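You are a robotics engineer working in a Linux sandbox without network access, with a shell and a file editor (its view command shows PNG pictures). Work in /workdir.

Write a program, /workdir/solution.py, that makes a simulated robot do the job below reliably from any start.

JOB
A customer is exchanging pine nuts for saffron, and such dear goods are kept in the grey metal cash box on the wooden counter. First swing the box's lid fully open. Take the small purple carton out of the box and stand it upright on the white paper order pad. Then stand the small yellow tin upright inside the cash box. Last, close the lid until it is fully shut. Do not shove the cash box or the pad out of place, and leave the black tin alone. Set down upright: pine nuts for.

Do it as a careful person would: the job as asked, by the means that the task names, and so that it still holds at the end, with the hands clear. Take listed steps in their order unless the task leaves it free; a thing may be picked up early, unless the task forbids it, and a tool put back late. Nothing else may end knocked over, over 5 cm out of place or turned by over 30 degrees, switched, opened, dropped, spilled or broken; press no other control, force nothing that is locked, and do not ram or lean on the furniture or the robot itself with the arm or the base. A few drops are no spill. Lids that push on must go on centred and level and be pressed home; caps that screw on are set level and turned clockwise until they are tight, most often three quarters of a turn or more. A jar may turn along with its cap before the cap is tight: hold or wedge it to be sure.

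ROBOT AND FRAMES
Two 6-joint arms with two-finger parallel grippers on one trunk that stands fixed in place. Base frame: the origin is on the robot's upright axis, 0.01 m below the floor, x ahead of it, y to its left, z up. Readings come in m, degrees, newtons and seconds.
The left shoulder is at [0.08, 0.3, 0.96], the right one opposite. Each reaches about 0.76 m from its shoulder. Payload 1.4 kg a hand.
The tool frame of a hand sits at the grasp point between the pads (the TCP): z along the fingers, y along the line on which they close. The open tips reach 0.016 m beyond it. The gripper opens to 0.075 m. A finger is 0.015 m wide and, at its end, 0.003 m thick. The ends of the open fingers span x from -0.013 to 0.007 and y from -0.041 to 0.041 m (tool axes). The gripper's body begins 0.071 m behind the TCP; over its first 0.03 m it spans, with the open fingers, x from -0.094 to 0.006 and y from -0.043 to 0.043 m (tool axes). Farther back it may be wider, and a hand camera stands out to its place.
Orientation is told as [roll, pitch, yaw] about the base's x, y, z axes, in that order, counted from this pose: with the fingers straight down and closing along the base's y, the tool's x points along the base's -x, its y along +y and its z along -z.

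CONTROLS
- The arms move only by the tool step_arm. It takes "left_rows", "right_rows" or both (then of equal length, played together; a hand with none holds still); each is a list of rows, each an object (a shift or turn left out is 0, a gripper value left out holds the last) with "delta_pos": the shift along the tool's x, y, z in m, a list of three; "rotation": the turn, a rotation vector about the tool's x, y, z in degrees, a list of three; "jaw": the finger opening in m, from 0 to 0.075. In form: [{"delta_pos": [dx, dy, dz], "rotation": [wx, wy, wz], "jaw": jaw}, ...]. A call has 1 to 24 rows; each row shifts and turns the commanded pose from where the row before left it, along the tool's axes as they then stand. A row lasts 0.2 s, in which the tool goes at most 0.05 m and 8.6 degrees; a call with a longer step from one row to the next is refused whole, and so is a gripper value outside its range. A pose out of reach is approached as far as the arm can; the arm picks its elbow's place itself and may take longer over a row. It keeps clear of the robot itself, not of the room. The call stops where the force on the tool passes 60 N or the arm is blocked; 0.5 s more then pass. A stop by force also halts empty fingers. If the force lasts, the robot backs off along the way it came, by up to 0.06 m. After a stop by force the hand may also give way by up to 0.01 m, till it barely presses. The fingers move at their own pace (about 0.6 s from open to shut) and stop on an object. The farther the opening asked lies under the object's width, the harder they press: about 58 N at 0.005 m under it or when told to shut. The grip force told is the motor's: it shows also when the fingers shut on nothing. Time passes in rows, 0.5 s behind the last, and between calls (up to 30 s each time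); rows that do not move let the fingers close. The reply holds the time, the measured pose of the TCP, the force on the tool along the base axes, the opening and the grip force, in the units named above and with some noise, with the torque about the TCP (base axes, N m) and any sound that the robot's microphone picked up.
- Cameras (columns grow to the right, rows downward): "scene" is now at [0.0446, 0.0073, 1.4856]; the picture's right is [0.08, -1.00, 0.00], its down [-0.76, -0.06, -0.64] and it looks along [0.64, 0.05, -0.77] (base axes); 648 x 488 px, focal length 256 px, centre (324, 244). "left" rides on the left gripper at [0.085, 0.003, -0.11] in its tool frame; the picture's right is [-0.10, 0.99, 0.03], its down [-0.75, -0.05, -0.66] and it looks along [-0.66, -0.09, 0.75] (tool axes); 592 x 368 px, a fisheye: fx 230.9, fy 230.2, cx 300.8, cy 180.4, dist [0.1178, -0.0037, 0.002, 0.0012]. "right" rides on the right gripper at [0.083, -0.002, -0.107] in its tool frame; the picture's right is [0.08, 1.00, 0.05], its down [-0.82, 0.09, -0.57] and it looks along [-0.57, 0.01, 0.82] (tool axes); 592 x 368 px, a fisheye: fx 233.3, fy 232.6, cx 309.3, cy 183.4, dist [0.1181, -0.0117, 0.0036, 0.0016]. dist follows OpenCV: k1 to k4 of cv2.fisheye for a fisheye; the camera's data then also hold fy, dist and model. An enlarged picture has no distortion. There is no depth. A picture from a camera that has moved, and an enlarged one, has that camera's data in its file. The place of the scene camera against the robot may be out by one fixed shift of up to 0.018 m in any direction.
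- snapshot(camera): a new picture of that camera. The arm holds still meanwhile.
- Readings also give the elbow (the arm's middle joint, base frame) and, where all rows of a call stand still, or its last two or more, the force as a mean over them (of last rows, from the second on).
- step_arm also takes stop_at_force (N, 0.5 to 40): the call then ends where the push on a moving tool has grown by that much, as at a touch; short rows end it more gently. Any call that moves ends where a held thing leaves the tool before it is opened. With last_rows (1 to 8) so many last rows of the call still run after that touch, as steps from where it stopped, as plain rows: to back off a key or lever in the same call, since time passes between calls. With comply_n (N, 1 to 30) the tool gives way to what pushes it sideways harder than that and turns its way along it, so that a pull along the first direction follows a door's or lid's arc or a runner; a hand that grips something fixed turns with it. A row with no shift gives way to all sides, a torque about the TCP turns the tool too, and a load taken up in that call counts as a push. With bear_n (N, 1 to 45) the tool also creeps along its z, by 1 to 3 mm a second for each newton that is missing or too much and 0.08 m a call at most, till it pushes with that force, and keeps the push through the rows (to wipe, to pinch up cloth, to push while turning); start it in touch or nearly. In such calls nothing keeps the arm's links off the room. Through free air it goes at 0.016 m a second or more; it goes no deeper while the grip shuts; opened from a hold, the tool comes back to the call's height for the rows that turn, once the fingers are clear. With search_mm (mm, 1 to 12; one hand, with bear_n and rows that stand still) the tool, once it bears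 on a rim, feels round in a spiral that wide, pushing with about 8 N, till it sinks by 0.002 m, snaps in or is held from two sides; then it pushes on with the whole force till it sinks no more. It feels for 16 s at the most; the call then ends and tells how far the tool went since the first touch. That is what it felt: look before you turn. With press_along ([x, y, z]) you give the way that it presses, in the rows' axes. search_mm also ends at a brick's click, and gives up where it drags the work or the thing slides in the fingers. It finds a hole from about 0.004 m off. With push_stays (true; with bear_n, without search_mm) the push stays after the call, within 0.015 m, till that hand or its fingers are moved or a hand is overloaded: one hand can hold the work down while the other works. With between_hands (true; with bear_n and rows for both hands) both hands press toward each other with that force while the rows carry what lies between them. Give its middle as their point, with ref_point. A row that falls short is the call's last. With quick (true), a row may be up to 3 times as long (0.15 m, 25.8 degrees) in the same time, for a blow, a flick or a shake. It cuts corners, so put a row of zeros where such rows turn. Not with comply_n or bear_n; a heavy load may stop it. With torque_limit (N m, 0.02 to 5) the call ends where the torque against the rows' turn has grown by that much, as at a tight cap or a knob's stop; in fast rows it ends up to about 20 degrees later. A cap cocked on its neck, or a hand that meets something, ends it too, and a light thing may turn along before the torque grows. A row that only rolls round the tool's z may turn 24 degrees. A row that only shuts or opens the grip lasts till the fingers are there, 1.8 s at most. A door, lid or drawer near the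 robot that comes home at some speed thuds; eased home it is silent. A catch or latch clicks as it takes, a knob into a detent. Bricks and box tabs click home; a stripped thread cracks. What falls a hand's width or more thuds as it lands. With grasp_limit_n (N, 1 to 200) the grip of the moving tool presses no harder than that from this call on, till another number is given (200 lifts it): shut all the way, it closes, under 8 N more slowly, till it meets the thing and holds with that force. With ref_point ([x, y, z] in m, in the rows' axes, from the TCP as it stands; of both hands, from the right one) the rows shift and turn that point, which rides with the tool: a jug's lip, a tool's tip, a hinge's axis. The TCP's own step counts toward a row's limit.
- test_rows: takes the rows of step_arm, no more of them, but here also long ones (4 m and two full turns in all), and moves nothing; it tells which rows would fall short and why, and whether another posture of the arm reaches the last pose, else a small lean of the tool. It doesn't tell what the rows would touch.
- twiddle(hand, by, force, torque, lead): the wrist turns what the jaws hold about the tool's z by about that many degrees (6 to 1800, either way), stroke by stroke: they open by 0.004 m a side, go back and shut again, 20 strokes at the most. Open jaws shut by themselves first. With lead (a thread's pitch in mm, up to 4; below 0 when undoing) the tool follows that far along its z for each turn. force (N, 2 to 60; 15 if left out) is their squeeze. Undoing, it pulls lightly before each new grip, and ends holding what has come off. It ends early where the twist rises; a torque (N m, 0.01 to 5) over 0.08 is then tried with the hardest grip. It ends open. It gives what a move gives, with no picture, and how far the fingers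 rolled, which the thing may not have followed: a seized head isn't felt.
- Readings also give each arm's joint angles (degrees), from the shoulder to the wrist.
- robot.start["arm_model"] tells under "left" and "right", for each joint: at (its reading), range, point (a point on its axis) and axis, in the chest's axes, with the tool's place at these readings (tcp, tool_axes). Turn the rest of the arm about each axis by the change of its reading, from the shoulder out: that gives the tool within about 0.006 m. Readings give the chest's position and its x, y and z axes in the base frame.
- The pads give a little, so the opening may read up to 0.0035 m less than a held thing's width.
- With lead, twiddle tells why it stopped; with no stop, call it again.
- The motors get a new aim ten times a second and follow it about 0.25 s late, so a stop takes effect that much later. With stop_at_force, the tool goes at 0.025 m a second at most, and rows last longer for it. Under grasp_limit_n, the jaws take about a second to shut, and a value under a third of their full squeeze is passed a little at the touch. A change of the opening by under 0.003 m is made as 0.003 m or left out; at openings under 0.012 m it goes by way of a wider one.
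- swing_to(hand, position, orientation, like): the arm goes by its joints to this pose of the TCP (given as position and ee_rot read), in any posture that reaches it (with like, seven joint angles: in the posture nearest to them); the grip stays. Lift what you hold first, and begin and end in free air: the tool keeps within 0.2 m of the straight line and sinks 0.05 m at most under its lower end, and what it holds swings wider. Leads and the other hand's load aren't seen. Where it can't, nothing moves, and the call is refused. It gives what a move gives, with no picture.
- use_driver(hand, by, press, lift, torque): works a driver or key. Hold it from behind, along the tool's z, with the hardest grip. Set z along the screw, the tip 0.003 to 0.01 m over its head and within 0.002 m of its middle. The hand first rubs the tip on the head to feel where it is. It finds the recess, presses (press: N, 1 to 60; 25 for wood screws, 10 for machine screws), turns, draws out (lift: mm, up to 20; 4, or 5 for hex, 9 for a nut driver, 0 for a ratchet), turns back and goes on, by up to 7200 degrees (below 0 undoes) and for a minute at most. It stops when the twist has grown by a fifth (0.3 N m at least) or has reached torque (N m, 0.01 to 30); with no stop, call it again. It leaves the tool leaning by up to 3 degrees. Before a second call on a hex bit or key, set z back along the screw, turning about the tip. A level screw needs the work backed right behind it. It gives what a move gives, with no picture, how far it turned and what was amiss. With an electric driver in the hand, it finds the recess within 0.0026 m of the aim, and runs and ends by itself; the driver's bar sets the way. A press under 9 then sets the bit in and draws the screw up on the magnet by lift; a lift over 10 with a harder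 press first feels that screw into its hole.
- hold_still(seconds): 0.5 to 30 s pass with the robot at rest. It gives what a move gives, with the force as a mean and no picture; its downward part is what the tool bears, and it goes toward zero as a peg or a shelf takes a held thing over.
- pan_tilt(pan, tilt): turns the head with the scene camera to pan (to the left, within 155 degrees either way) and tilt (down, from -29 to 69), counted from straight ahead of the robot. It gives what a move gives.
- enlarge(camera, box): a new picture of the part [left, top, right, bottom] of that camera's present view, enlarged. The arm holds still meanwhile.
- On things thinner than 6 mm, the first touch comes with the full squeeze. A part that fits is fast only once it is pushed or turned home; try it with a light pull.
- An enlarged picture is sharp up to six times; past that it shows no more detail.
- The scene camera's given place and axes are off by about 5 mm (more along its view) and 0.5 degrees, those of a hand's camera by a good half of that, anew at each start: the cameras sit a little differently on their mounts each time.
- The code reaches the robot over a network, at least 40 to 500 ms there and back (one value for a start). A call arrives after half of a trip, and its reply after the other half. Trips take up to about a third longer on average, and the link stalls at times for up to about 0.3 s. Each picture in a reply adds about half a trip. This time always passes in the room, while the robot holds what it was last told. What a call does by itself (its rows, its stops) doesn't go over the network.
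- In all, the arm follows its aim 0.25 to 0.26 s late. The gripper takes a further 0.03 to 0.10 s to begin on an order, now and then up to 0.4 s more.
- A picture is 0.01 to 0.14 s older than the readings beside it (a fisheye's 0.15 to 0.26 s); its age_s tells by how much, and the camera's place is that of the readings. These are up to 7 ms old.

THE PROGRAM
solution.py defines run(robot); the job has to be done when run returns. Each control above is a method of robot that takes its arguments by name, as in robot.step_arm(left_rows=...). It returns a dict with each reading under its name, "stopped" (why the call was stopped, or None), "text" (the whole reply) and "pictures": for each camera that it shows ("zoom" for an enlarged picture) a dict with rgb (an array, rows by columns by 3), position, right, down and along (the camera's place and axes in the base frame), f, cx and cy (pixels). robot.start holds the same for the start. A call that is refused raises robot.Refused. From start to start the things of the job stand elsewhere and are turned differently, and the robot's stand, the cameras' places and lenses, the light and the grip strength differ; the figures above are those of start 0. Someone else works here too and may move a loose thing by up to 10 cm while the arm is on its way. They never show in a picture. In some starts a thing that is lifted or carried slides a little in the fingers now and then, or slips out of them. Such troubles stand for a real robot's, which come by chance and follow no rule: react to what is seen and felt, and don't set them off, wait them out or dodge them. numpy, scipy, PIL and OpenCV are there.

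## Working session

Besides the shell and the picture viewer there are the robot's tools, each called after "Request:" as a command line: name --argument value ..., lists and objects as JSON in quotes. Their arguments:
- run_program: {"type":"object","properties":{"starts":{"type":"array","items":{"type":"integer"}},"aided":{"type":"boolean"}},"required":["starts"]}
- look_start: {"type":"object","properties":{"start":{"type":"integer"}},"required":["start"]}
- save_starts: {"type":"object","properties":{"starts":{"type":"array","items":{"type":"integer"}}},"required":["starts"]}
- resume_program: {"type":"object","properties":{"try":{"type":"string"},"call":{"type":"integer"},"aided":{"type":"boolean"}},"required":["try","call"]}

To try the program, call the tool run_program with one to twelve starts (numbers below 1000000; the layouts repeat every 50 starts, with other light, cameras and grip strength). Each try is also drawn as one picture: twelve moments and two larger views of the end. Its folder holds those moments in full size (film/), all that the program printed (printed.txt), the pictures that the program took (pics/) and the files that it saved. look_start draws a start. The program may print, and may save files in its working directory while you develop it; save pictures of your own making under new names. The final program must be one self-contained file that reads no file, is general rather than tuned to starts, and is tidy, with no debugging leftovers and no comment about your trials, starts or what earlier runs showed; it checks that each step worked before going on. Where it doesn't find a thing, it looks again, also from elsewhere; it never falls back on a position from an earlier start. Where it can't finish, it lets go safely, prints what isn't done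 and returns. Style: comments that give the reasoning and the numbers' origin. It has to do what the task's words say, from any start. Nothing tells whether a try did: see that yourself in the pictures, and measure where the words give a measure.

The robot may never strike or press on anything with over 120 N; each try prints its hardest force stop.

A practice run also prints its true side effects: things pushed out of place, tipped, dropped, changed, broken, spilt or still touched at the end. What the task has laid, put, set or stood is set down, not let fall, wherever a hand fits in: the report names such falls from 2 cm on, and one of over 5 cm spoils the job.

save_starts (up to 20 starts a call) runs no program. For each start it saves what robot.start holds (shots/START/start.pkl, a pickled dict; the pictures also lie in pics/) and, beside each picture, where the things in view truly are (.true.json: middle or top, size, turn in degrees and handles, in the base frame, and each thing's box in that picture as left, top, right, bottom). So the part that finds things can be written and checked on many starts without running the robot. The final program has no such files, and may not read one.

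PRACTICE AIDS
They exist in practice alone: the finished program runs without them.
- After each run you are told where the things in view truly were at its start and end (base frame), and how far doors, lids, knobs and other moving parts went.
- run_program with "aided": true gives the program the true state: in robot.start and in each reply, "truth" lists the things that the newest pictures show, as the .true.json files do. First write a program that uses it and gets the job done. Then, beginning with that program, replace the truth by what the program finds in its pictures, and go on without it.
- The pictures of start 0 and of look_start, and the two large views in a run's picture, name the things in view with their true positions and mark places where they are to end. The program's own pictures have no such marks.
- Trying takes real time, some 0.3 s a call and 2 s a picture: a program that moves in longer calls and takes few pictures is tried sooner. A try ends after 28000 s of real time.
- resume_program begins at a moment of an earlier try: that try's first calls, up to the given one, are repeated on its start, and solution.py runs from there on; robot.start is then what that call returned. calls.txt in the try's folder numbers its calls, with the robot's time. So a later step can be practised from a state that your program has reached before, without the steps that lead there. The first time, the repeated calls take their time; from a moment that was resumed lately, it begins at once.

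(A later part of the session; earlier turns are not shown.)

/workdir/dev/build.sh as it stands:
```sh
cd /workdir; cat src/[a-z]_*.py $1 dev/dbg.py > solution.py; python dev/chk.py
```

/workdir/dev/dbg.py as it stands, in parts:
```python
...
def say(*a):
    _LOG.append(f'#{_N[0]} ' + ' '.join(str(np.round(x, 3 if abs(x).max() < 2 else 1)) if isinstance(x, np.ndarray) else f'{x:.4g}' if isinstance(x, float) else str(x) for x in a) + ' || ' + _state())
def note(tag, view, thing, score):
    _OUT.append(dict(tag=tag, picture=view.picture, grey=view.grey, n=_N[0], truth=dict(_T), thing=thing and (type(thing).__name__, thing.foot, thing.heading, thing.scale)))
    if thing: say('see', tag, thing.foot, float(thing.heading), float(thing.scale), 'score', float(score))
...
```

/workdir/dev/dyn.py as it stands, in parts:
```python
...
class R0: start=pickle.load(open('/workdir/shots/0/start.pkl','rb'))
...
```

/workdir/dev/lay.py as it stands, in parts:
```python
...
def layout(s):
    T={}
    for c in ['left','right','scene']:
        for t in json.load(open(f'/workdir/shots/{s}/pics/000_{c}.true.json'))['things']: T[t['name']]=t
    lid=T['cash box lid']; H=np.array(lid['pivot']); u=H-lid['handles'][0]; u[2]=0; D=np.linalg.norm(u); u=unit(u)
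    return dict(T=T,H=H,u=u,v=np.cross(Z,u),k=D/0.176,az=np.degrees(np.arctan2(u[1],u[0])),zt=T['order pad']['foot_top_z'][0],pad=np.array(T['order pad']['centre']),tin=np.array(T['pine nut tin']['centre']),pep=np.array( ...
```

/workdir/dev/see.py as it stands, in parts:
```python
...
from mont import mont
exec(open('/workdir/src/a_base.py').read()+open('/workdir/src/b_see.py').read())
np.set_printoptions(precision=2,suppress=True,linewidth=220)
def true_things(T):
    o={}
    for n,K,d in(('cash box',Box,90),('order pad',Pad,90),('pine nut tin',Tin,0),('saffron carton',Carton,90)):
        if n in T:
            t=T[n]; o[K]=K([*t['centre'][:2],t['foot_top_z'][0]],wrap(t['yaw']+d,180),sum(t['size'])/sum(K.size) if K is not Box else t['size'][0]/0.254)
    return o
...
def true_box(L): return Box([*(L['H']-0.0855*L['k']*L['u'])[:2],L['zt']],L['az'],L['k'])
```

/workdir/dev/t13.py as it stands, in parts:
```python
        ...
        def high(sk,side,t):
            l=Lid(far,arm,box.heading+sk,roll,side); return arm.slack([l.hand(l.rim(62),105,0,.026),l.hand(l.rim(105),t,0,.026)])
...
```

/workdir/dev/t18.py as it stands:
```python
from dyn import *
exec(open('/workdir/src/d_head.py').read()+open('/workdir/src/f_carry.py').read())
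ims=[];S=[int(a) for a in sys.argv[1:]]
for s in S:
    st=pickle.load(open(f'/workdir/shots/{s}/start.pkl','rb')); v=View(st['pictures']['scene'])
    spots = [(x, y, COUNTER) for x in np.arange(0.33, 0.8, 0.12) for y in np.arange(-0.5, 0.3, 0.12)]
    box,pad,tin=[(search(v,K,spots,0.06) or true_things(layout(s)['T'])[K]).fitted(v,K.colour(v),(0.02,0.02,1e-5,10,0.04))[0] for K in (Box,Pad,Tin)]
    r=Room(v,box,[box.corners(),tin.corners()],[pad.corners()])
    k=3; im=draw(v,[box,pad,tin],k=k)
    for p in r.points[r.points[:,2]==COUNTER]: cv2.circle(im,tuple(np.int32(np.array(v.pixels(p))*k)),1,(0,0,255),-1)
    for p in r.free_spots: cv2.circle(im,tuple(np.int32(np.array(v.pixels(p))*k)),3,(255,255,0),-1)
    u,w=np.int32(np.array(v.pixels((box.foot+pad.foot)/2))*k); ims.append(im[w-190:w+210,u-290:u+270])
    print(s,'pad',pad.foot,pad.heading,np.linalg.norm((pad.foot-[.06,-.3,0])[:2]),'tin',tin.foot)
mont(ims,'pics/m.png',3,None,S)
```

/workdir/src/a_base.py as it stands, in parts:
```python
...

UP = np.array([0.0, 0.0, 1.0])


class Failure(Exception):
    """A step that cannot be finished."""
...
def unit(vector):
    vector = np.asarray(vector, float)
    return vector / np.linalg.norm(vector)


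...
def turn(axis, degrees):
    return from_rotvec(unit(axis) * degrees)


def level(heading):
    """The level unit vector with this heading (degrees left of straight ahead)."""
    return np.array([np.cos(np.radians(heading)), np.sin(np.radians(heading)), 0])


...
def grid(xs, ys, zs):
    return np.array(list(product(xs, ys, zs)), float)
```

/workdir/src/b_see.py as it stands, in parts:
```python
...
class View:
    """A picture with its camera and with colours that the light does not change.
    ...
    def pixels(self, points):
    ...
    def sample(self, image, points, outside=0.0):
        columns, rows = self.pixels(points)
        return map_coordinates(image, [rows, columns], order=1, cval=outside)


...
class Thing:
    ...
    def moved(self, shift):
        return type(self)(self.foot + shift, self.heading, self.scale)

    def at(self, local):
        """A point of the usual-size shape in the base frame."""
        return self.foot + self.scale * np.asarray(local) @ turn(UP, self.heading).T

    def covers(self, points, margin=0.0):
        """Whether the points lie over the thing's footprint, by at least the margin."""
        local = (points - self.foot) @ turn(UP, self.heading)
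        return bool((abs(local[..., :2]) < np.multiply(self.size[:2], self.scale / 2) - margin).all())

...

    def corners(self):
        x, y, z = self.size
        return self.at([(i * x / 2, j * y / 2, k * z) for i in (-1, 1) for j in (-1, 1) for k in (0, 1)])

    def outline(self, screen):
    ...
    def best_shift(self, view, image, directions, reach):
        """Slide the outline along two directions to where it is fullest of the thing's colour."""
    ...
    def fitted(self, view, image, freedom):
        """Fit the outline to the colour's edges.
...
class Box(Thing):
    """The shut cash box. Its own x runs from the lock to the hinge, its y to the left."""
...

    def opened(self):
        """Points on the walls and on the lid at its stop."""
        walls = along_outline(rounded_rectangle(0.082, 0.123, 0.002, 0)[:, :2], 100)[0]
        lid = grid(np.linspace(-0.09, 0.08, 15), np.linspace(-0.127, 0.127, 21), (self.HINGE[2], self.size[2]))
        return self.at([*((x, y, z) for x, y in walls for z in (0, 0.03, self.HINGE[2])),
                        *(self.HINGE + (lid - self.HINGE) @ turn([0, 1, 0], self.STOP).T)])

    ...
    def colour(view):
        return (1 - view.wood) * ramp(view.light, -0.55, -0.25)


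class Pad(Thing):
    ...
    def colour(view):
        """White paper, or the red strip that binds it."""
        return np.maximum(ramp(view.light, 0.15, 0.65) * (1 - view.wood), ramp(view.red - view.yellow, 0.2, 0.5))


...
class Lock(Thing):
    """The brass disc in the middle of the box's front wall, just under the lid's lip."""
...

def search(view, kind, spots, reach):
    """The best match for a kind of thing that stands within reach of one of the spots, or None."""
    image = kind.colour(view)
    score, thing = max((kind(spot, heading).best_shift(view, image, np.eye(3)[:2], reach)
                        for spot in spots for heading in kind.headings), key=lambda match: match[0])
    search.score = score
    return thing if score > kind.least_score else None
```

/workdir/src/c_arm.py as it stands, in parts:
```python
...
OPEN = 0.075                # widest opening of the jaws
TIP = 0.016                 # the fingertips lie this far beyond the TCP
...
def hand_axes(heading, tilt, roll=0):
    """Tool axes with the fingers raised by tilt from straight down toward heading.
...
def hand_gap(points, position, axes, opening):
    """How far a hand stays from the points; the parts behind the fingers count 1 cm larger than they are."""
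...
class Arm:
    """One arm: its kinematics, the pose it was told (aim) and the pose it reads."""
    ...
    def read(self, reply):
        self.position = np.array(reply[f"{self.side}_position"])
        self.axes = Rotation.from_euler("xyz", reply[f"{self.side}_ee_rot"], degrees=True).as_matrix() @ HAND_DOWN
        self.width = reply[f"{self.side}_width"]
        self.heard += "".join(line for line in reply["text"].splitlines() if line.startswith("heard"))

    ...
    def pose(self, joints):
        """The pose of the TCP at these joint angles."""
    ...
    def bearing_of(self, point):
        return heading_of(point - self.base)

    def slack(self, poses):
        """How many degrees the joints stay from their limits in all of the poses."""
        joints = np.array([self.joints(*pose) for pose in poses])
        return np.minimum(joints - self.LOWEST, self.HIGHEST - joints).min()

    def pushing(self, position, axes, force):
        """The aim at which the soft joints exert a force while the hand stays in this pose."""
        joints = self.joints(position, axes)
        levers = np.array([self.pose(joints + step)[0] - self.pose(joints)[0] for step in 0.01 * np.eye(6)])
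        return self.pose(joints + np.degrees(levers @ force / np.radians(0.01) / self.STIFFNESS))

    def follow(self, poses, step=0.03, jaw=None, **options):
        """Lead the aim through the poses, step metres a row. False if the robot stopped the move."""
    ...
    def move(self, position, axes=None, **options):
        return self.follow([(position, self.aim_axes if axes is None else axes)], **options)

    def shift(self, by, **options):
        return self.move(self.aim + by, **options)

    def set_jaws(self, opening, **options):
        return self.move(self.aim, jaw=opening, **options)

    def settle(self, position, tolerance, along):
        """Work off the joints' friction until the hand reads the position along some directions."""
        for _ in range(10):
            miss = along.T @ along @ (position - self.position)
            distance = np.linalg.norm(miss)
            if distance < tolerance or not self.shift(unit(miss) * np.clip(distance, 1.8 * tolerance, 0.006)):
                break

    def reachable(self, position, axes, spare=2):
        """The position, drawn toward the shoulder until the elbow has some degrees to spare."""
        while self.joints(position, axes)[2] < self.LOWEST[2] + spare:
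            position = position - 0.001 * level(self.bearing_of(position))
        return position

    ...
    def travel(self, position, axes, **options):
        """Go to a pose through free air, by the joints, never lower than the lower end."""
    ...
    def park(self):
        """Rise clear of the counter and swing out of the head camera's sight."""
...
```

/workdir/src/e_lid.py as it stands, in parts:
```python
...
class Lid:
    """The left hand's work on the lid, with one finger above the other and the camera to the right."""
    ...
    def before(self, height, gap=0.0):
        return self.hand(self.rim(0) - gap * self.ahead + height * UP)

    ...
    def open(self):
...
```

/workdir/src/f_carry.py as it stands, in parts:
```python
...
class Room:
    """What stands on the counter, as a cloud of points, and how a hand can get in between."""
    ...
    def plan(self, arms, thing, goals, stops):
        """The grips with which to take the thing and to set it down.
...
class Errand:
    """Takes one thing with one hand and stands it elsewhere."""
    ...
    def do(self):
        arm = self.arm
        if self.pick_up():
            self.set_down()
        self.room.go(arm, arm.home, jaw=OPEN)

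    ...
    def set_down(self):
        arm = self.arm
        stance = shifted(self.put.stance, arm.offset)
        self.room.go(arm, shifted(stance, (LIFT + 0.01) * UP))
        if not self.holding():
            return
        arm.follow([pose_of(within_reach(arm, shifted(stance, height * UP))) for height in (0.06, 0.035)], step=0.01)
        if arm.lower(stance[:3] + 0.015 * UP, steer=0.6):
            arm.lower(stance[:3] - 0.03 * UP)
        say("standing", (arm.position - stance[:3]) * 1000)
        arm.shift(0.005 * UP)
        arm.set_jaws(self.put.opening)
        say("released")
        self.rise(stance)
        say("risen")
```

View /workdir/pics/m.png

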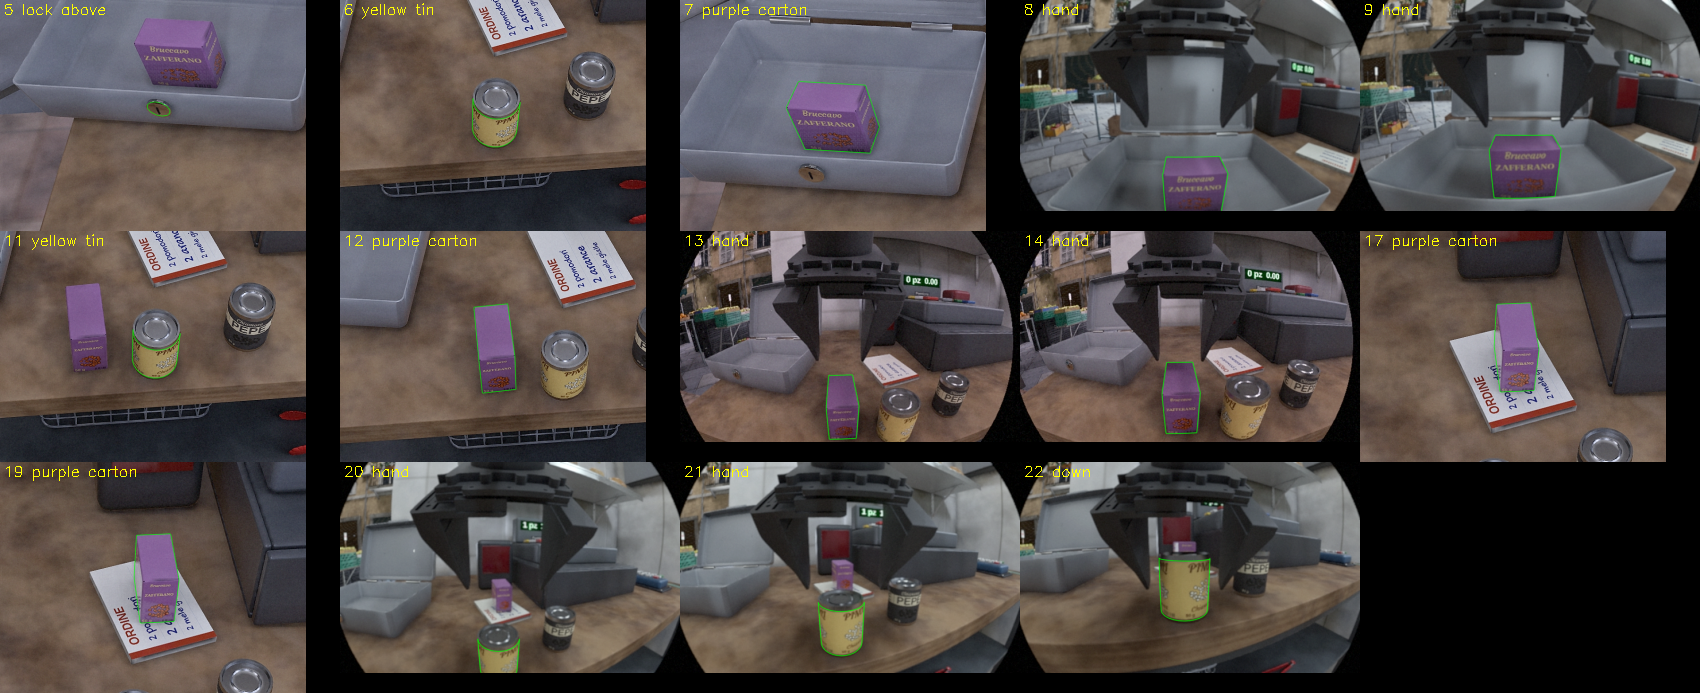

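```bash
cd /workdir; python - <<'E'
p='src/b_see.py'; s=open(p).read()
s=s.replace('''        x, y, z = self.size
        return self.at([(i * x / 2, j * y / 2, k * z) for i in (-1, 1) for j in (-1, 1) for k in (0, 1)])
''','''        return self.at(grid(np.linspace(-0.5, 0.5, 3), np.linspace(-0.5, 0.5, 5), (0, 0.5, 1)) * self.size)
''')
open(p,'w').write(s)
E
sed -i 's/corners()/points()/g; s/def corners/def points/' src/*.py dev/t17.py dev/t18.py
cat > dev/t19.py <<'E'
from dyn import *
import dyn
dyn.say=lambda *a:None
arm=Arm(R0,'left'); o=[]
for s in range(50):
    L=layout(s); T=true_things(L['T']); box=true_box(L); lid=Lid(arm,None,box); plan=(lid.skew,lid.side,lid.last_tilt); g=[]
    for lid.skew in (5,-5,-15,-25):
        g.append((round(1000*min(hand_gap(T[Tin].points(),*lid.before(-0.035,gap),OPEN) for gap in (0,0.025,0.05))),round(arm.slack([lid.before(h,0.065) for h in (-0.04,0.1)]))))
    if g[0][0]<40: print(s,plan,g)
    else: o.append(f"{s}:{plan}".replace(' ',''))
print(*o)
E
python dev/t19.py
```

```text
9 (-5, 0.02, 90) [(26, 19), (50, 23), (75, 25), (100, 27)]
19 (-5, 0, 80) [(-14, 3), (-9, 14), (-5, 20), (0, 18)]
21 (-5, 0, 80) [(8, 18), (18, 22), (30, 20), (35, 20)]
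22 (-5, 0, 80) [(4, 5), (28, 15), (53, 20), (77, 19)]
23 (-5, 0, 80) [(2, 12), (25, 18), (50, 22), (74, 23)]
27 (-15, 0, 80) [(-8, -16), (1, 5), (15, 14), (33, 20)]
28 (-5, 0, 80) [(9, 5), (32, 15), (54, 20), (73, 23)]
29 (-5, 0.09, 100) [(-7, 15), (-1, 20), (8, 24), (23, 27)]
33 (-15, 0, 80) [(-12, -43), (-11, -4), (-1, 10), (22, 17)]
38 (-15, 0, 80) [(-8, -51), (1, -7), (22, 9), (46, 17)]
39 (-5, 0, 80) [(29, -5), (54, 10), (79, 17), (105, 22)]
44 (5, 0, 90) [(6, 24), (27, 24), (48, 26), (66, 30)]
47 (-5, 0, 80) [(-7, 17), (14, 20), (38, 25), (62, 32)]
0:(5,0,80) 1:(-5,0,80) 2:(5,0,80) 3:(5,0,80) 4:(5,0.05,100) 5:(-15,0,80) 6:(-25,0,80) 7:(-5,0,80) 8:(-5,0,80) 10:(-5,0,80) 11:(-5,0,90) 12:(-5,0,80) 13:(-15,0,80) 14:(-5,0.02,80) 15:(5,0,80) 16:(-5,0,80) 17:(-5,0,80) 18:(-5,0,80) 20:(-5,0.02,80) 24:(-5,0,80) 25:(-5,0,80) 26:(-5,0,80) 30:(-5,0,80) 31:(-5,0,80) 32:(-5,0,90) 34:(-5,0,80) 35:(-5,0,80) 36:(-5,0,80) 37:(-15,0,80) 40:(-5,0,80) 41:(-5,0,80) 42:(-5,0,80) 43:(-5,0.02,100) 45:(-5,0,80) 46:(-5,0,80) 48:(-5,0,80) 49:(-15,0,80)
```

```bash
cd /workdir; cat > src/d_head.py <<'E'
# ---------------------------------------------------------------- the head camera

class Head:
    """The scene camera. It has no depth, so it places things as if the counter were COUNTER high."""

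    def __init__(self, robot):
        self.robot = robot
        self.view = None

    def look(self, pan=-8, tilt=50):
        self.robot.pan_tilt(pan=pan, tilt=tilt)
        self.view = View(self.robot.snapshot(camera="scene")["pictures"]["scene"])

    def close_up(self, point, width):
        """An enlarged picture that is so many metres wide at the point."""
        view = self.view
        rows, columns = view.light.shape
        half = np.array([1, rows / columns]) * view.picture["f"] * width / 2 / np.linalg.norm(point - view.eye)
        middle = np.clip(view.pixels(point), half, [columns, rows] - half)
        box = [int(edge) for edge in (*(middle - half), *(middle + half))]
        return View(self.robot.enlarge(camera="scene", box=box)["pictures"]["zoom"], view)

    def find(self, kind):
        """The thing in the present view, or None."""
        thing = search(self.view, kind)
        if thing is None:
            return None
        near = self.close_up(thing.middle, max(kind.size) + 0.25)
        thing, share = thing.fitted(near, kind.colour(near), (0.02, 0.02, 1e-5, 10, 0.04))
        note(kind.name, near, thing, share)
        return thing if share > 0.25 else None

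    def rear_edge(self, box):
        """The change of colour across the shut box's rear edge, in steps of 0.2 mm, where no arm hides it."""
        strip = box.at(grid(np.arange(0.05, 0.13, 0.0002), np.linspace(-0.11, -0.04, 40), [Box.size[2]]))
        view = self.close_up(strip.mean(0), 0.3)
        return gaussian_filter1d(view.sample(Box.colour(view), strip).reshape(-1, 40).mean(1), 4, order=1)

    def sees_lid_up(self, box):
        """The lid rests only shut or at its stop, and there it hides the wood behind the box."""
        self.look()
        strip = box.at(grid(np.linspace(0.11, 0.14, 6), np.linspace(-0.1, -0.03, 12), [Box.size[2]]))
        say("wood behind", self.view.sample(self.view.wood, strip).mean())
        return self.view.sample(self.view.wood, strip).mean() < 0.4

    def lock_of(self, box):
        """Where the lock is; it shows whether the lid is up or down."""
        view = self.close_up(box.lock().middle, 0.3)
        return box.lock().best_shift(view, Lock.colour(view), np.eye(3)[:2], 0.04)[1].foot


E
python - <<'E'
p='/workdir/src/b_see.py'; s=open(p).read()
a=s.index('def search')
s=s[:a]+'''def search(view, kind):
    """The best match for a kind of thing on the part of the counter that the arms reach, or None."""
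    image = kind.colour(view)
    spots = grid(np.arange(0.33, 0.8, 0.12), np.arange(-0.5, 0.35, 0.12), [COUNTER])
    score, thing = max((kind(spot, heading).best_shift(view, image, np.eye(3)[:2], 0.06)
                        for spot in spots for heading in kind.headings), key=lambda match: match[0])
    return thing if score > kind.least_score else None


'''
s=s.replace('''    def opened(self):''','''    def lock(self):
        return Lock(self.at((-0.088, 0, 0.020)), self.heading, self.scale)

    def opened(self):''')
open(p,'w').write(s)
p='/workdir/src/a_base.py'; s=open(p).read()
s=s.replace('''UP = np.array([0.0, 0.0, 1.0])
''','''UP = np.array([0.0, 0.0, 1.0])
COUNTER = 0.90              # a shop counter's usual height; each hand corrects it by sight and touch
''')
open(p,'w').write(s)
E
cat > src/e_lid.py <<'E'
# ---------------------------------------------------------------- the lid

class Lid:
    """The left hand's work on the lid, with one finger above the other and the camera to the right."""

    RIM = 0.170

    def __init__(self, arm, head, box):
        self.arm, self.head = arm, head
        self.seen, self.box = box, box
        self.ahead = level(box.heading)
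        self.skew = self.side = self.last_tilt = 0

    def directions(self, angle):
        """Along the lid away from the hinge, and the way in which it opens."""
        swing = turn(level(self.box.heading + 90), angle)
        return swing @ -self.ahead, swing @ UP

    def rim(self, angle, inward=0.0, side=0.0):
        hinge = self.box.at(Box.HINGE + [0, side, 0])
        return hinge + (self.RIM * self.box.scale - inward) * self.directions(angle)[0]

    def hand(self, point, tilt=80, opening=OPEN):
        """The pose that has the lower fingertip at the point."""
        axes = hand_axes(self.box.heading + self.skew, tilt, -90)
        return point - TIP * axes[:, 2] - opening / 2 * axes[:, 1], axes

    def before(self, height, gap=0.0):
        return self.hand(self.rim(0) - gap * self.ahead + height * UP)

    def tip_height(self):
        return self.arm.position[2] - self.before(0)[0][2]

    def bearing(self, angle, pose, inward=0.0):
        outward, opening = self.directions(angle)
        return self.arm.pushing(*pose, 2.3 * np.cos(np.radians(angle + 15)) * opening - inward * outward)

    def lifting(self, angle):
        position, axes = self.hand(self.rim(angle) + 0.008 * UP, min(75 + angle / 3, 100))
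        return self.bearing(angle, (self.arm.reachable(position, axes, 4), axes), 0.7)

    def gripping(self, angle, opening=0.012, deep=0.017):
        tilt = np.interp(angle, (0, 30, 62, Box.STOP), (53, 82, 103, self.last_tilt))
        position, axes = self.hand(self.rim(angle, 0.003, self.side), tilt, opening)
        return position + deep * axes[:, 2], axes

    def has_room(self, tin):
        """Choose from which side the hand comes to the lock; False if the tin stands in its way even so."""
        options = []
        for self.skew in (-5, 5, -15, -25):
            slack = self.arm.slack([self.before(-0.04, 0.065), self.before(0.1, 0.065), self.lifting(40)])
            gap = min(hand_gap(tin.points(), *self.before(-0.035, gap), OPEN) for gap in (0, 0.025, 0.05))
            options.append((2 * min(slack, 10) + 1000 * min(gap, 0.03) - 0.5 * abs(self.skew + 5), gap, self.skew))
        _, gap, self.skew = max(options)
        say("lid plan", self.skew, gap)
        return gap > 0.02

    def sight_lock(self, reach):
        """Shift the box sideways and in height to where the hand's camera sees its lock."""
        view, lock = self.arm.look(), self.box.lock()
        score, seen = lock.best_shift(view, Lock.colour(view), np.array([level(lock.heading + 90), UP]), reach)
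        note("lock", view, seen, score)
        say("lock shift", (seen.foot - lock.foot) * 1000, score)
        if score > Lock.least_score:
            self.box = self.box.moved(seen.foot - lock.foot)

    def touch_wall(self, height, gap):
        arm = self.arm
        arm.move(*self.before(height, gap))
        before = self.head.rear_edge(self.seen)
        for _ in range(round((gap + 0.05) / 0.004)):
            arm.shift(0.004 * self.ahead)
            nudge = np.correlate(self.head.rear_edge(self.seen), before, "full").argmax() - len(before) + 1
            if nudge >= 3:
                say("touched", nudge * 0.2, (arm.position - self.before(height)[0]) * 1000)
                self.box = self.box.moved((arm.position - self.before(height)[0]) @ self.ahead * self.ahead)
                return
        raise Failure("the finger does not meet the cash box")

    def get_under_lip(self, gap):
        arm = self.arm
        for _ in range(3):
            self.touch_wall(-0.022, gap)
            touch, lead = arm.position, (arm.aim - arm.position) @ self.ahead
            arm.move(*self.before(-0.034, 0.025), step=0.01)
            self.sight_lock(0.024)
            say("touch height", (touch - self.before(0)[0])[2])
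            if -0.033 < (touch - self.before(0)[0])[2] < -0.006:
                break
            gap = 0.012
        start = self.before(-0.035)[0]
        arm.move(start - 0.015 * self.ahead, step=0.01)
        arm.settle(start, 0.003, UP[None])
        arm.shift((0.014 + lead) * self.ahead, step=0.005)

    def flick(self, stroke, pitch):
        arm = self.arm
        top = arm.aim + stroke * unit(UP + 0.04 * self.ahead), turn(level(self.box.heading + 90), pitch) @ arm.aim_axes
        arm.follow([top, self.lifting(15)], step=0.15, quick=True)
        say("FLICK", stroke, self.tip_height(), (arm.position - arm.aim) * 1000)
        return self.tip_height() > 0.02

    def swing_up(self, flicks):
        arm, gap = self.arm, 0.04
        arm.travel(*self.before(0.07, 0.05), jaw=OPEN)
        arm.move(*self.before(-0.005, 0.05))
        self.sight_lock(0.05)
        for stroke, pitch in flicks:
            self.get_under_lip(gap)
            if self.flick(stroke, pitch):
                for angles in ((22, 26, 30), (35, 40, 45), (50, 55, 60), (65, 70), (73, 76), range(79, 101, 3)):
                    arm.follow([self.lifting(angle) for angle in angles], step=0.01)
                    say("arc", angles[-1], (arm.position - arm.aim) * 1000)
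                break
            arm.move(*self.before(-0.02), step=0.01)
            gap = 0.012
        arm.shift(-0.05 * arm.aim_axes[:, 2])
        arm.park()

    def open(self):
        flicks = [(0.13, 0), (0.149, 0), (0.12, 15)]
        for first in (0, 0, 1, 2):
            lock = self.head.lock_of(self.seen)
            self.swing_up(flicks[first:])
            pushed = self.head.lock_of(self.seen) - lock
            say("pushed", pushed * 1000)
            self.seen, self.box = self.seen.moved(pushed), self.box.moved(pushed)
            if self.head.sees_lid_up(self.seen):
                return
        raise Failure("the lid does not come up")

    def pinch(self):
        """Take the open lid by its front wall, at the lip if the arm reaches that far."""
        arm = self.arm

        def ease(choice):
            self.skew, self.side, self.last_tilt = choice
            return (3 * min(arm.slack([self.gripping(4, OPEN, -0.045), self.gripping(62), self.gripping(Box.STOP)]), 5)
                    - 0.3 * abs(self.skew + 5) - 300 * self.side - 0.8 * self.last_tilt)

        self.skew, self.side, self.last_tilt = max(
            product((15, 5, -5, -15, -25), (0, 0.02, 0.05, 0.09), (78, 84, 90, 96)), key=ease)
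        say("pinch plan", self.skew, self.side, self.last_tilt, arm.slack([self.gripping(105)]))
        position, axes = self.gripping(Box.STOP)
        arm.travel(arm.reachable(position - 0.07 * axes[:, 2], axes), axes, jaw=0.055)
        for _ in range(3):
            position, axes = self.gripping(Box.STOP)
            arm.move(arm.reachable(position, axes, 0), step=0.01, jaw=0.055)
            arm.set_jaws(0, grasp_limit_n=9)
            say("pinched", arm.width, (arm.position - position) * 1000)
            if arm.width > 0.001:
                self.box = self.box.moved((arm.position - position) * UP)
                return True
            arm.set_jaws(0.055)
            self.box = self.box.moved(0.012 * self.ahead)
        return False

    def let_down(self):
        arm = self.arm
        pull = [(arm.reachable(*pose, 0), pose[1]) for pose in map(self.gripping, range(100, 59, -5))]
        if not arm.follow(pull, step=0.008):
            self.box = self.box.moved(0.006 * self.ahead)
            arm.move(arm.aim - 0.05 * self.ahead, jaw=OPEN)
            return
        say("pulled", arm.width)
        for opening in (0.035, 0.055, OPEN):
            arm.move(*self.gripping(58, opening), jaw=opening, step=0.008)
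        arm.follow([self.bearing(angle, self.gripping(angle, OPEN)) for angle in range(54, 3, -5)], step=0.01)
        say("low")
        arm.move(*self.bearing(2, self.gripping(2, OPEN, -0.045)), step=0.004)
        say("out", arm.heard)

    def press(self):
        """Push on the lid's front until the aim lies 4 cm under it, which takes 5 to 10 N."""
        arm, axes = self.arm, hand_axes(self.box.heading - 10, 50)
        spot = self.box.at((-0.06, 0, Box.size[2]))
        arm.travel(arm.reachable(spot + 0.06 * UP, axes), axes, jaw=0.03)
        arm.follow([(arm.reachable(spot + height * UP, axes), axes) for height in (0.02, -0.04)], step=0.01)
        say("pressed")
        arm.move(arm.reachable(spot + 0.07 * UP, axes))
        arm.park()

    def close(self):
        arm = self.arm
        for _ in range(4):
            arm.heard = ""
            if self.pinch():
                self.let_down()
            arm.park()
            if not self.head.sees_lid_up(self.seen):
                if "click" not in arm.heard:
                    self.press()
                return
        raise Failure("the lid does not come down")


E
cat > src/g_job.py <<'E'
# ---------------------------------------------------------------- the job

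class Job:
    def __init__(self, robot):
        self.head, self.left, self.right = Head(robot), Arm(robot, "left"), Arm(robot, "right")
        self.arms = self.left, self.right
        self.lid = self.pad = None
        self.lid_is_up = False

    def find(self, kind):
        """Look for a thing with the head, then with the head turned, then with each hand."""
        for direction in ((), (12, 56), (-28, 44)):
            self.head.look(*direction)
            if thing := self.head.find(kind):
                return thing
        for arm in self.arms:
            arm.travel(arm.base + [0.3, -0.05 * arm.outward, 0.2], hand_axes(-35 * arm.outward, 35))
            thing = search(arm.look(), kind)
            arm.park()
            if thing:
                return thing
        raise Failure(f"the {kind.name} is nowhere to be seen")

    def bring(self, kind, goals, arrived):
        """Carry a thing, in several legs if need be, until the head camera sees that it has arrived."""
        box = self.lid.seen
        for _ in range(10):
            thing = self.find(kind)
            if arrived(thing):
                return
            other = self.head.find(Tin if kind is Carton else Carton)
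            solids = [box.opened() if self.lid_is_up else box.points(), *([other.points()] if other else [])]
            room = Room(self.head.view, box, solids, [self.pad.points(), thing.points()])
            stops = [*room.free_spots, *(box.at(grid((-0.01, -0.03), (-0.04, -0.065), [0.004])) if kind is Carton else [])]
            cost, take, put = room.plan(self.arms, thing, goals(room, thing), stops)
            say("plan", room.info, cost, take and (take.arm.side, float(take.width)), take and take.stance * [100, 100, 100, 1, 1], put and put.stance * [100, 100, 100, 1, 1])
            if cost > 150:
                raise Failure(f"no hand can bring the {kind.name} to its place")
            Errand(room, thing, take, put).do()
        raise Failure(f"the {kind.name} does not get to its place")

    def open_lid(self):
        self.right.park()
        self.left.park()
        self.pad = self.find(Pad)
        lid = self.lid = Lid(self.left, self.head, self.find(Box))

        def aside(room, tin):
            spots = [spot for spot in room.free_spots if (spot - lid.seen.foot) @ level(lid.seen.heading - 90) > 0.14]
            return sorted(spots, key=lambda spot: np.linalg.norm(spot - tin.foot))[:5]

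        self.bring(Tin, aside, lid.has_room)
        lid.open()
        self.lid_is_up = True

    def take_carton_out(self):
        pad = self.pad
        nearer = -level(self.right.bearing_of(pad.foot))
        self.bring(Carton, lambda *_: [pad.foot + pad.height * UP + by * nearer for by in (0, 0.012, 0.024)],
                   lambda carton: pad.covers(carton.foot, 0.015))

    def put_tin_in(self):
        box = self.lid.seen
        self.bring(Tin, lambda *_: box.at(grid((-0.005, -0.025), (0, -0.03, -0.06), [0.004])),
                   lambda tin: box.covers(tin.foot, 0.015))

    def close_lid(self):
        self.lid.close()


def run(robot):
    job = Job(robot)
    steps = [("open the lid", job.open_lid), ("stand the carton on the pad", job.take_carton_out),
             ("stand the tin in the box", job.put_tin_in), ("shut the lid", job.close_lid)]
    for number, (_, step) in enumerate(steps):
        step()


E
sed -i 's/for height in (0.06, 0.035)\]/for height in (0.07, 0.05)]/' src/f_carry.py
sh dev/build.sh
```

```text
(no output)
```

Request:
run_program --starts '[4,6,19,26,29,33]' --aided true

```text
start 4: the program ran to its end; ended at 543 s after 340 calls; force stops 0; side effects: none; picture: runs/031_start4/film.png
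truly, at the start (base frame, m): cash box lid middle [0.654, 0.168, 0.99], turned to -0.0 degrees (shut 0.0, open 105.0); saffron carton middle [0.635, 0.168, 0.944], turned 90.0 degrees; order pad middle [0.662, -0.06, 0.914], turned -57.0 degrees; pine nut tin middle [0.493, -0.117, 0.939], turned 6.0 degrees; pepper tin middle [0.489, -0.195, 0.939], turned 89.0 degrees; cash box middle [0.656, 0.168, 0.938], turned -90.0 degrees; cash register drawer middle [0.721, -0.411, 0.944], slid to 0.0 (shut 0.0, open 0.24)
truly, at the end (base frame, m): cash box lid middle [0.663, 0.171, 0.99], turned to -0.0 degrees (shut 0.0, open 105.0); saffron carton middle [0.645, -0.065, 0.948], turned 135.0 degrees; order pad middle [0.662, -0.06, 0.914], turned -57.0 degrees; pine nut tin middle [0.64, 0.171, 0.944], turned 19.0 degrees; pepper tin middle [0.489, -0.195, 0.939], turned 89.0 degrees; cash register total key middle [0.712, -0.417, 1.078], slid to -0.0 (shut 0.0, open 0.004)
truly, parts that move: cash box lid turns from 0 (shut) to 105 (open) degrees: -0 at the start, -0 to 105 on the way, -0 at the end; cash register drawer slides from 0 (shut) to 240 (open) mm: 0 at the start, 0 to 0 on the way, 0 at the end; cash register drawer release key slides from 0 (shut) to 4 (open) mm: -0 at the start, -0 to -0 on the way, -0 at the end; cash register void key slides from 0 (shut) to 4 (open) mm: -0 at the start, -0 to -0 on the way, -0 at the end; cash register total key slides from 0 (shut) to 4 (open) mm: -0 at the start, -0 to -0 on the way, -0 at the end; cash register bag key slides from 0 (shut) to 4 (open) mm: -0 at the start, -0 to -0 on the way, -0 at the end; cash register granita key slides from 0 (shut) to 4 (open) mm: -0 at the start, -0 to -0 on the way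, -0 at the end; cash register juice key slides from 0 (shut) to 4 (open) mm: -0 at the start, -0 to -0 on the way, -0 at the end

start 6: the program ran to its end; ended at 143 s after 131 calls; force stops 0; side effects: cash box tipped; zafferano tipped; cash box on the floor; zafferano on the floor; cash box was pushed out of place; picture: runs/031_start6/film.png
truly, at the start (base frame, m): cash box lid middle [0.505, 0.047, 0.983], turned to -0.0 degrees (shut 0.0, open 105.0); saffron carton middle [0.489, 0.04, 0.942], turned 111.0 degrees; order pad middle [0.561, -0.221, 0.912], turned 72.0 degrees; pine nut tin middle [0.398, -0.216, 0.937], turned 122.0 degrees; pepper tin middle [0.39, -0.327, 0.937], turned 130.0 degrees; cash box middle [0.507, 0.047, 0.934], turned -69.0 degrees; cash register drawer release key middle [0.611, -0.417, 1.077], slid to -0.0 (shut 0.0, open 0.004); cash register void key middle [0.608, -0.365, 1.077], slid to -0.0 (shut 0.0, open 0.004); cash register total key middle [0.617, -0.521, 1.077], slid to -0.0 (shut 0.0, open 0.004); cash register drawer middle [0.625, -0.515, 0.943], slid to 0.0 (shut 0.0, open 0.24); cash register juice key middle [0.661, -0.414, 1.077], slid to -0.0 (shut 0.0, open 0.004); cash register chestnuts key middle [0.664, -0.466, 1.077], slid to -0.0 (shut 0.0, open 0.004); cash register bag key middle [0.658, -0.362, 1.077], slid to -0.0 (shut 0.0, open 0.004); cash register parsley key middle [0.667, -0.518, 1.077], slid to -0.0 (shut 0.0, open 0.004)
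truly, at the end (base frame, m): cash box lid middle [1.12, 1.179, 0.022], turned to -0.0 degrees (shut 0.0, open 105.0); order pad middle [0.561, -0.221, 0.912], turned 72.0 degrees; pine nut tin middle [0.398, -0.216, 0.937], turned 122.0 degrees; cash box top [1.115, 1.181, 0.093], turned 70.0 degrees; pepper tin middle [0.39, -0.327, 0.937], turned 130.0 degrees; cash register drawer release key middle [0.611, -0.417, 1.077], slid to -0.0 (shut 0.0, open 0.004); cash register void key middle [0.608, -0.365, 1.077], slid to -0.0 (shut 0.0, open 0.004); cash register total key middle [0.617, -0.521, 1.077], slid to -0.0 (shut 0.0, open 0.004); cash register juice key middle [0.661, -0.414, 1.077], slid to -0.0 (shut 0.0, open 0.004); cash register bag key middle [0.658, -0.362, 1.077], slid to -0.0 (shut 0.0, open 0.004); cash register chestnuts key middle [0.664, -0.466, 1.077], slid to -0.0 (shut 0.0, open 0.004); cash register drawer middle [0.625, -0.515, 0.943], slid to 0.0 (shut 0.0, open 0.24); cash register parsley key middle [0.667, -0.518, 1.077], slid to -0.0 (shut 0.0, open 0.004); cash register wine key middle [0.711, -0.412, 1.077], slid to -0.0 (shut 0.0, open 0.004); cash register granita key middle [0.708, -0.36, 1.077], slid to -0.0 (shut 0.0, open 0.004); cash register oil key middle [0.714, -0.463, 1.077], slid to -0.0 (shut 0.0, open 0.004)
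truly, parts that move: cash box lid turns from 0 (shut) to 105 (open) degrees: -0 at the start, -0 to 105 on the way, -0 at the end; cash register drawer release key slides from 0 (shut) to 4 (open) mm: -0 at the start, -0 to -0 on the way, -0 at the end; cash register void key slides from 0 (shut) to 4 (open) mm: -0 at the start, -0 to -0 on the way, -0 at the end; cash register total key slides from 0 (shut) to 4 (open) mm: -0 at the start, -0 to -0 on the way, -0 at the end; cash register drawer slides from 0 (shut) to 240 (open) mm: 0 at the start, 0 to 0 on the way, 0 at the end; cash register juice key slides from 0 (shut) to 4 (open) mm: -0 at the start, -0 to -0 on the way, -0 at the end; cash register chestnuts key slides from 0 (shut) to 4 (open) mm: -0 at the start, -0 to -0 on the way, -0 at the end; cash register bag key slides from 0 (shut) to 4 (open) mm: -0 at the start, -0 to -0 on the way, -0 at the end
Failure('the left arm cannot reach that far')

start 19: the program ran to its end; ended at 658 s after 435 calls; force stops 0; side effects: none; picture: runs/031_start19/film.png
truly, at the start (base frame, m): cash box lid middle [0.564, 0.117, 0.979], turned to -0.0 degrees (shut 0.0, open 105.0); saffron carton middle [0.547, 0.113, 0.941], turned 104.0 degrees; order pad middle [0.553, -0.156, 0.91], turned 161.0 degrees; pine nut tin middle [0.42, 0.05, 0.936], turned -53.0 degrees; pepper tin middle [0.412, -0.254, 0.936], turned 83.0 degrees; cash box middle [0.566, 0.117, 0.931], turned -76.0 degrees; cash register drawer middle [0.647, -0.448, 0.94], slid to 0.0 (shut 0.0, open 0.24); cash register drawer release key middle [0.638, -0.35, 1.075], slid to -0.0 (shut 0.0, open 0.004); cash register total key middle [0.639, -0.454, 1.075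], slid to -0.0 (shut 0.0, open 0.004); cash register void key middle [0.638, -0.298, 1.075], slid to -0.0 (shut 0.0, open 0.004); cash register chestnuts key middle [0.689, -0.402, 1.075], slid to -0.0 (shut 0.0, open 0.004); cash register juice key middle [0.688, -0.35, 1.075], slid to -0.0 (shut 0.0, open 0.004); cash register parsley key middle [0.689, -0.454, 1.075], slid to -0.0 (shut 0.0, open 0.004); cash register bag key middle [0.688, -0.298, 1.075], slid to -0.0 (shut 0.0, open 0.004)
truly, at the end (base frame, m): cash box lid middle [0.571, 0.117, 0.979], turned to -0.0 degrees (shut 0.0, open 105.0); saffron carton middle [0.542, -0.157, 0.945], turned 0.0 degrees; order pad middle [0.553, -0.156, 0.91], turned 161.0 degrees; pine nut tin middle [0.581, 0.123, 0.94], turned -18.0 degrees; cash box top [0.573, 0.117, 0.91], turned -75.0 degrees; pepper tin middle [0.412, -0.254, 0.936], turned 83.0 degrees; cash register total key middle [0.639, -0.454, 1.075], slid to -0.0 (shut 0.0, open 0.004); cash register drawer release key middle [0.638, -0.35, 1.075], slid to -0.0 (shut 0.0, open 0.004); cash register void key middle [0.638, -0.298, 1.075], slid to -0.0 (shut 0.0, open 0.004); cash register drawer middle [0.647, -0.448, 0.94], slid to 0.0 (shut 0.0, open 0.24); cash register parsley key middle [0.689, -0.454, 1.075], slid to -0.0 (shut 0.0, open 0.004); cash register chestnuts key middle [0.689, -0.402, 1.075], slid to -0.0 (shut 0.0, open 0.004); cash register juice key middle [0.688, -0.35, 1.075], slid to -0.0 (shut 0.0, open 0.004); cash register bag key middle [0.688, -0.298, 1.075], slid to -0.0 (shut 0.0, open 0.004)
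truly, parts that move: cash box lid turns from 0 (shut) to 105 (open) degrees: -0 at the start, -0 to 105 on the way, -0 at the end; cash register drawer slides from 0 (shut) to 240 (open) mm: 0 at the start, 0 to 0 on the way, 0 at the end; cash register drawer release key slides from 0 (shut) to 4 (open) mm: -0 at the start, -0 to -0 on the way, -0 at the end; cash register total key slides from 0 (shut) to 4 (open) mm: -0 at the start, -0 to -0 on the way, -0 at the end; cash register void key slides from 0 (shut) to 4 (open) mm: -0 at the start, -0 to -0 on the way, -0 at the end; cash register chestnuts key slides from 0 (shut) to 4 (open) mm: -0 at the start, -0 to -0 on the way, -0 at the end; cash register juice key slides from 0 (shut) to 4 (open) mm: -0 at the start, -0 to -0 on the way, -0 at the end; cash register parsley key slides from 0 (shut) to 4 (open) mm: -0 at the start, -0 to -0 on the way, -0 at the end

start 26: the program ran to its end; ended at 117 s after 86 calls; force stops 0; side effects: cash box tipped; zafferano tipped; cash box was pushed out of place; picture: runs/031_start26/film.png
truly, at the start (base frame, m): cash box lid middle [0.58, 0.147, 0.963], turned to -0.0 degrees (shut 0.0, open 105.0); saffron carton middle [0.563, 0.147, 0.924], turned 88.0 degrees; order pad middle [0.715, -0.14, 0.894], turned -93.0 degrees; pine nut tin middle [0.464, -0.125, 0.921], turned -171.0 degrees; pepper tin middle [0.484, -0.253, 0.921], turned 128.0 degrees; cash box middle [0.582, 0.146, 0.915], turned -92.0 degrees
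truly, at the end (base frame, m): cash box lid middle [0.794, 0.138, 0.904], turned to 105.0 degrees (shut 0.0, open 105.0); saffron carton middle [0.82, 0.1, 0.922], turned 96.0 degrees; order pad middle [0.715, -0.14, 0.894], turned -93.0 degrees; pine nut tin middle [0.464, -0.125, 0.921], turned -171.0 degrees; cash box top [0.634, 0.132, 0.975], turned -88.0 degrees; pepper tin middle [0.484, -0.253, 0.921], turned 128.0 degrees
truly, parts that move: cash box lid turns from 0 (shut) to 105 (open) degrees: -0 at the start, -0 to 105 on the way, 105 at the end; cash register void key slides from 0 (shut) to 4 (open) mm: -0 at the start, -0 to -0 on the way, -0 at the end; cash register drawer release key slides from 0 (shut) to 4 (open) mm: -0 at the start, -0 to -0 on the way, -0 at the end; cash register bag key slides from 0 (shut) to 4 (open) mm: -0 at the start, -0 to -0 on the way, -0 at the end; cash register juice key slides from 0 (shut) to 4 (open) mm: -0 at the start, -0 to -0 on the way, -0 at the end
Failure('no hand can bring the purple carton to its place')

start 29: the program ran to its end; ended at 448 s after 338 calls; force stops 0; side effects: none; picture: runs/031_start29/film.png
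truly, at the start (base frame, m): cash box lid middle [0.661, 0.1, 0.983], turned to -0.0 degrees (shut 0.0, open 105.0); saffron carton middle [0.642, 0.097, 0.934], turned 98.0 degrees; order pad middle [0.701, -0.21, 0.905], turned 107.0 degrees; pine nut tin middle [0.512, 0.019, 0.932], turned 47.0 degrees; pepper tin middle [0.493, -0.274, 0.932], turned 136.0 degrees; cash box middle [0.664, 0.101, 0.929], turned -82.0 degrees; cash register void key middle [0.703, -0.373, 1.07], slid to -0.0 (shut 0.0, open 0.004); cash register drawer middle [0.694, -0.523, 0.935], slid to 0.0 (shut 0.0, open 0.24); cash register drawer release key middle [0.697, -0.425, 1.07], slid to -0.0 (shut 0.0, open 0.004)
truly, at the end (base frame, m): cash box lid middle [0.802, 0.121, 1.044], turned to 105.0 degrees (shut 0.0, open 105.0); saffron carton middle [0.687, -0.217, 0.938], turned 2.0 degrees; order pad middle [0.701, -0.21, 0.905], turned 107.0 degrees; pine nut tin middle [0.651, 0.09, 0.936], turned 33.0 degrees; cash box top [0.665, 0.1, 0.905], turned -81.0 degrees; pepper tin middle [0.493, -0.274, 0.932], turned 136.0 degrees; cash register total key middle [0.685, -0.528, 1.07], slid to -0.0 (shut 0.0, open 0.004); cash register drawer release key middle [0.697, -0.425, 1.07], slid to -0.0 (shut 0.0, open 0.004); cash register void key middle [0.703, -0.373, 1.07], slid to -0.0 (shut 0.0, open 0.004)
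truly, parts that move: cash box lid turns from 0 (shut) to 105 (open) degrees: -0 at the start, -0 to 105 on the way, 105 at the end; cash register void key slides from 0 (shut) to 4 (open) mm: -0 at the start, -0 to -0 on the way, -0 at the end; cash register drawer slides from 0 (shut) to 240 (open) mm: 0 at the start, 0 to 0 on the way, 0 at the end; cash register drawer release key slides from 0 (shut) to 4 (open) mm: -0 at the start, -0 to -0 on the way, -0 at the end; cash register total key slides from 0 (shut) to 4 (open) mm: -0 at the start, -0 to -0 on the way, -0 at the end; cash register bag key slides from 0 (shut) to 4 (open) mm: -0 at the start, -0 to -0 on the way, -0 at the end; cash register juice key slides from 0 (shut) to 4 (open) mm: -0 at the start, -0 to -0 on the way, -0 at the end; cash register granita key slides from 0 (shut) to 4 (open) mm: -0 at the start, -0 to -0 on the way, -0 at the end
Failure('the yellow tin is nowhere to be seen')

start 33: the program ran to its end; ended at 333 s after 237 calls; force stops 0; side effects: none; picture: runs/031_start33/film.png
truly, at the start (base frame, m): cash box lid middle [0.556, 0.041, 0.98], turned to -0.0 degrees (shut 0.0, open 105.0); saffron carton middle [0.54, 0.035, 0.939], turned 111.0 degrees; order pad middle [0.538, -0.194, 0.911], turned 179.0 degrees; pine nut tin middle [0.401, -0.117, 0.936], turned -50.0 degrees; pepper tin middle [0.399, -0.345, 0.936], turned 101.0 degrees; cash box middle [0.558, 0.042, 0.932], turned -69.0 degrees; cash register void key middle [0.638, -0.378, 1.075], slid to -0.0 (shut 0.0, open 0.004); cash register drawer release key middle [0.639, -0.43, 1.075], slid to -0.0 (shut 0.0, open 0.004)
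truly, at the end (base frame, m): cash box lid middle [0.56, 0.041, 0.98], turned to -0.0 degrees (shut 0.0, open 105.0); saffron carton middle [0.538, -0.193, 0.943], turned 137.0 degrees; order pad middle [0.538, -0.194, 0.911], turned 179.0 degrees; pine nut tin middle [0.549, 0.037, 0.94], turned -35.0 degrees; cash box top [0.562, 0.042, 0.911], turned -68.0 degrees; pepper tin middle [0.399, -0.345, 0.936], turned 101.0 degrees; cash register drawer release key middle [0.639, -0.43, 1.075], slid to -0.0 (shut 0.0, open 0.004); cash register void key middle [0.638, -0.378, 1.075], slid to -0.0 (shut 0.0, open 0.004); cash register total key middle [0.641, -0.534, 1.075], slid to -0.0 (shut 0.0, open 0.004); cash register juice key middle [0.689, -0.429, 1.075], slid to -0.0 (shut 0.0, open 0.004); cash register bag key middle [0.688, -0.377, 1.075], slid to -0.0 (shut 0.0, open 0.004); cash register chestnuts key middle [0.69, -0.481, 1.075], slid to -0.0 (shut 0.0, open 0.004); cash register drawer middle [0.649, -0.527, 0.941], slid to 0.0 (shut 0.0, open 0.24); cash register parsley key middle [0.691, -0.533, 1.075], slid to -0.0 (shut 0.0, open 0.004)
truly, parts that move: cash box lid turns from 0 (shut) to 105 (open) degrees: -0 at the start, -0 to 105 on the way, -0 at the end; cash register void key slides from 0 (shut) to 4 (open) mm: -0 at the start, -0 to -0 on the way, -0 at the end; cash register drawer release key slides from 0 (shut) to 4 (open) mm: -0 at the start, -0 to -0 on the way, -0 at the end; cash register bag key slides from 0 (shut) to 4 (open) mm: -0 at the start, -0 to -0 on the way, -0 at the end; cash register juice key slides from 0 (shut) to 4 (open) mm: -0 at the start, -0 to -0 on the way, -0 at the end; cash register total key slides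 from 0 (shut) to 4 (open) mm: -0 at the start, -0 to -0 on the way, -0 at the end; cash register chestnuts key slides from 0 (shut) to 4 (open) mm: -0 at the start, -0 to -0 on the way, -0 at the end; cash register drawer slides from 0 (shut) to 240 (open) mm: 0 at the start, 0 to 0 on the way, 0 at the end
```

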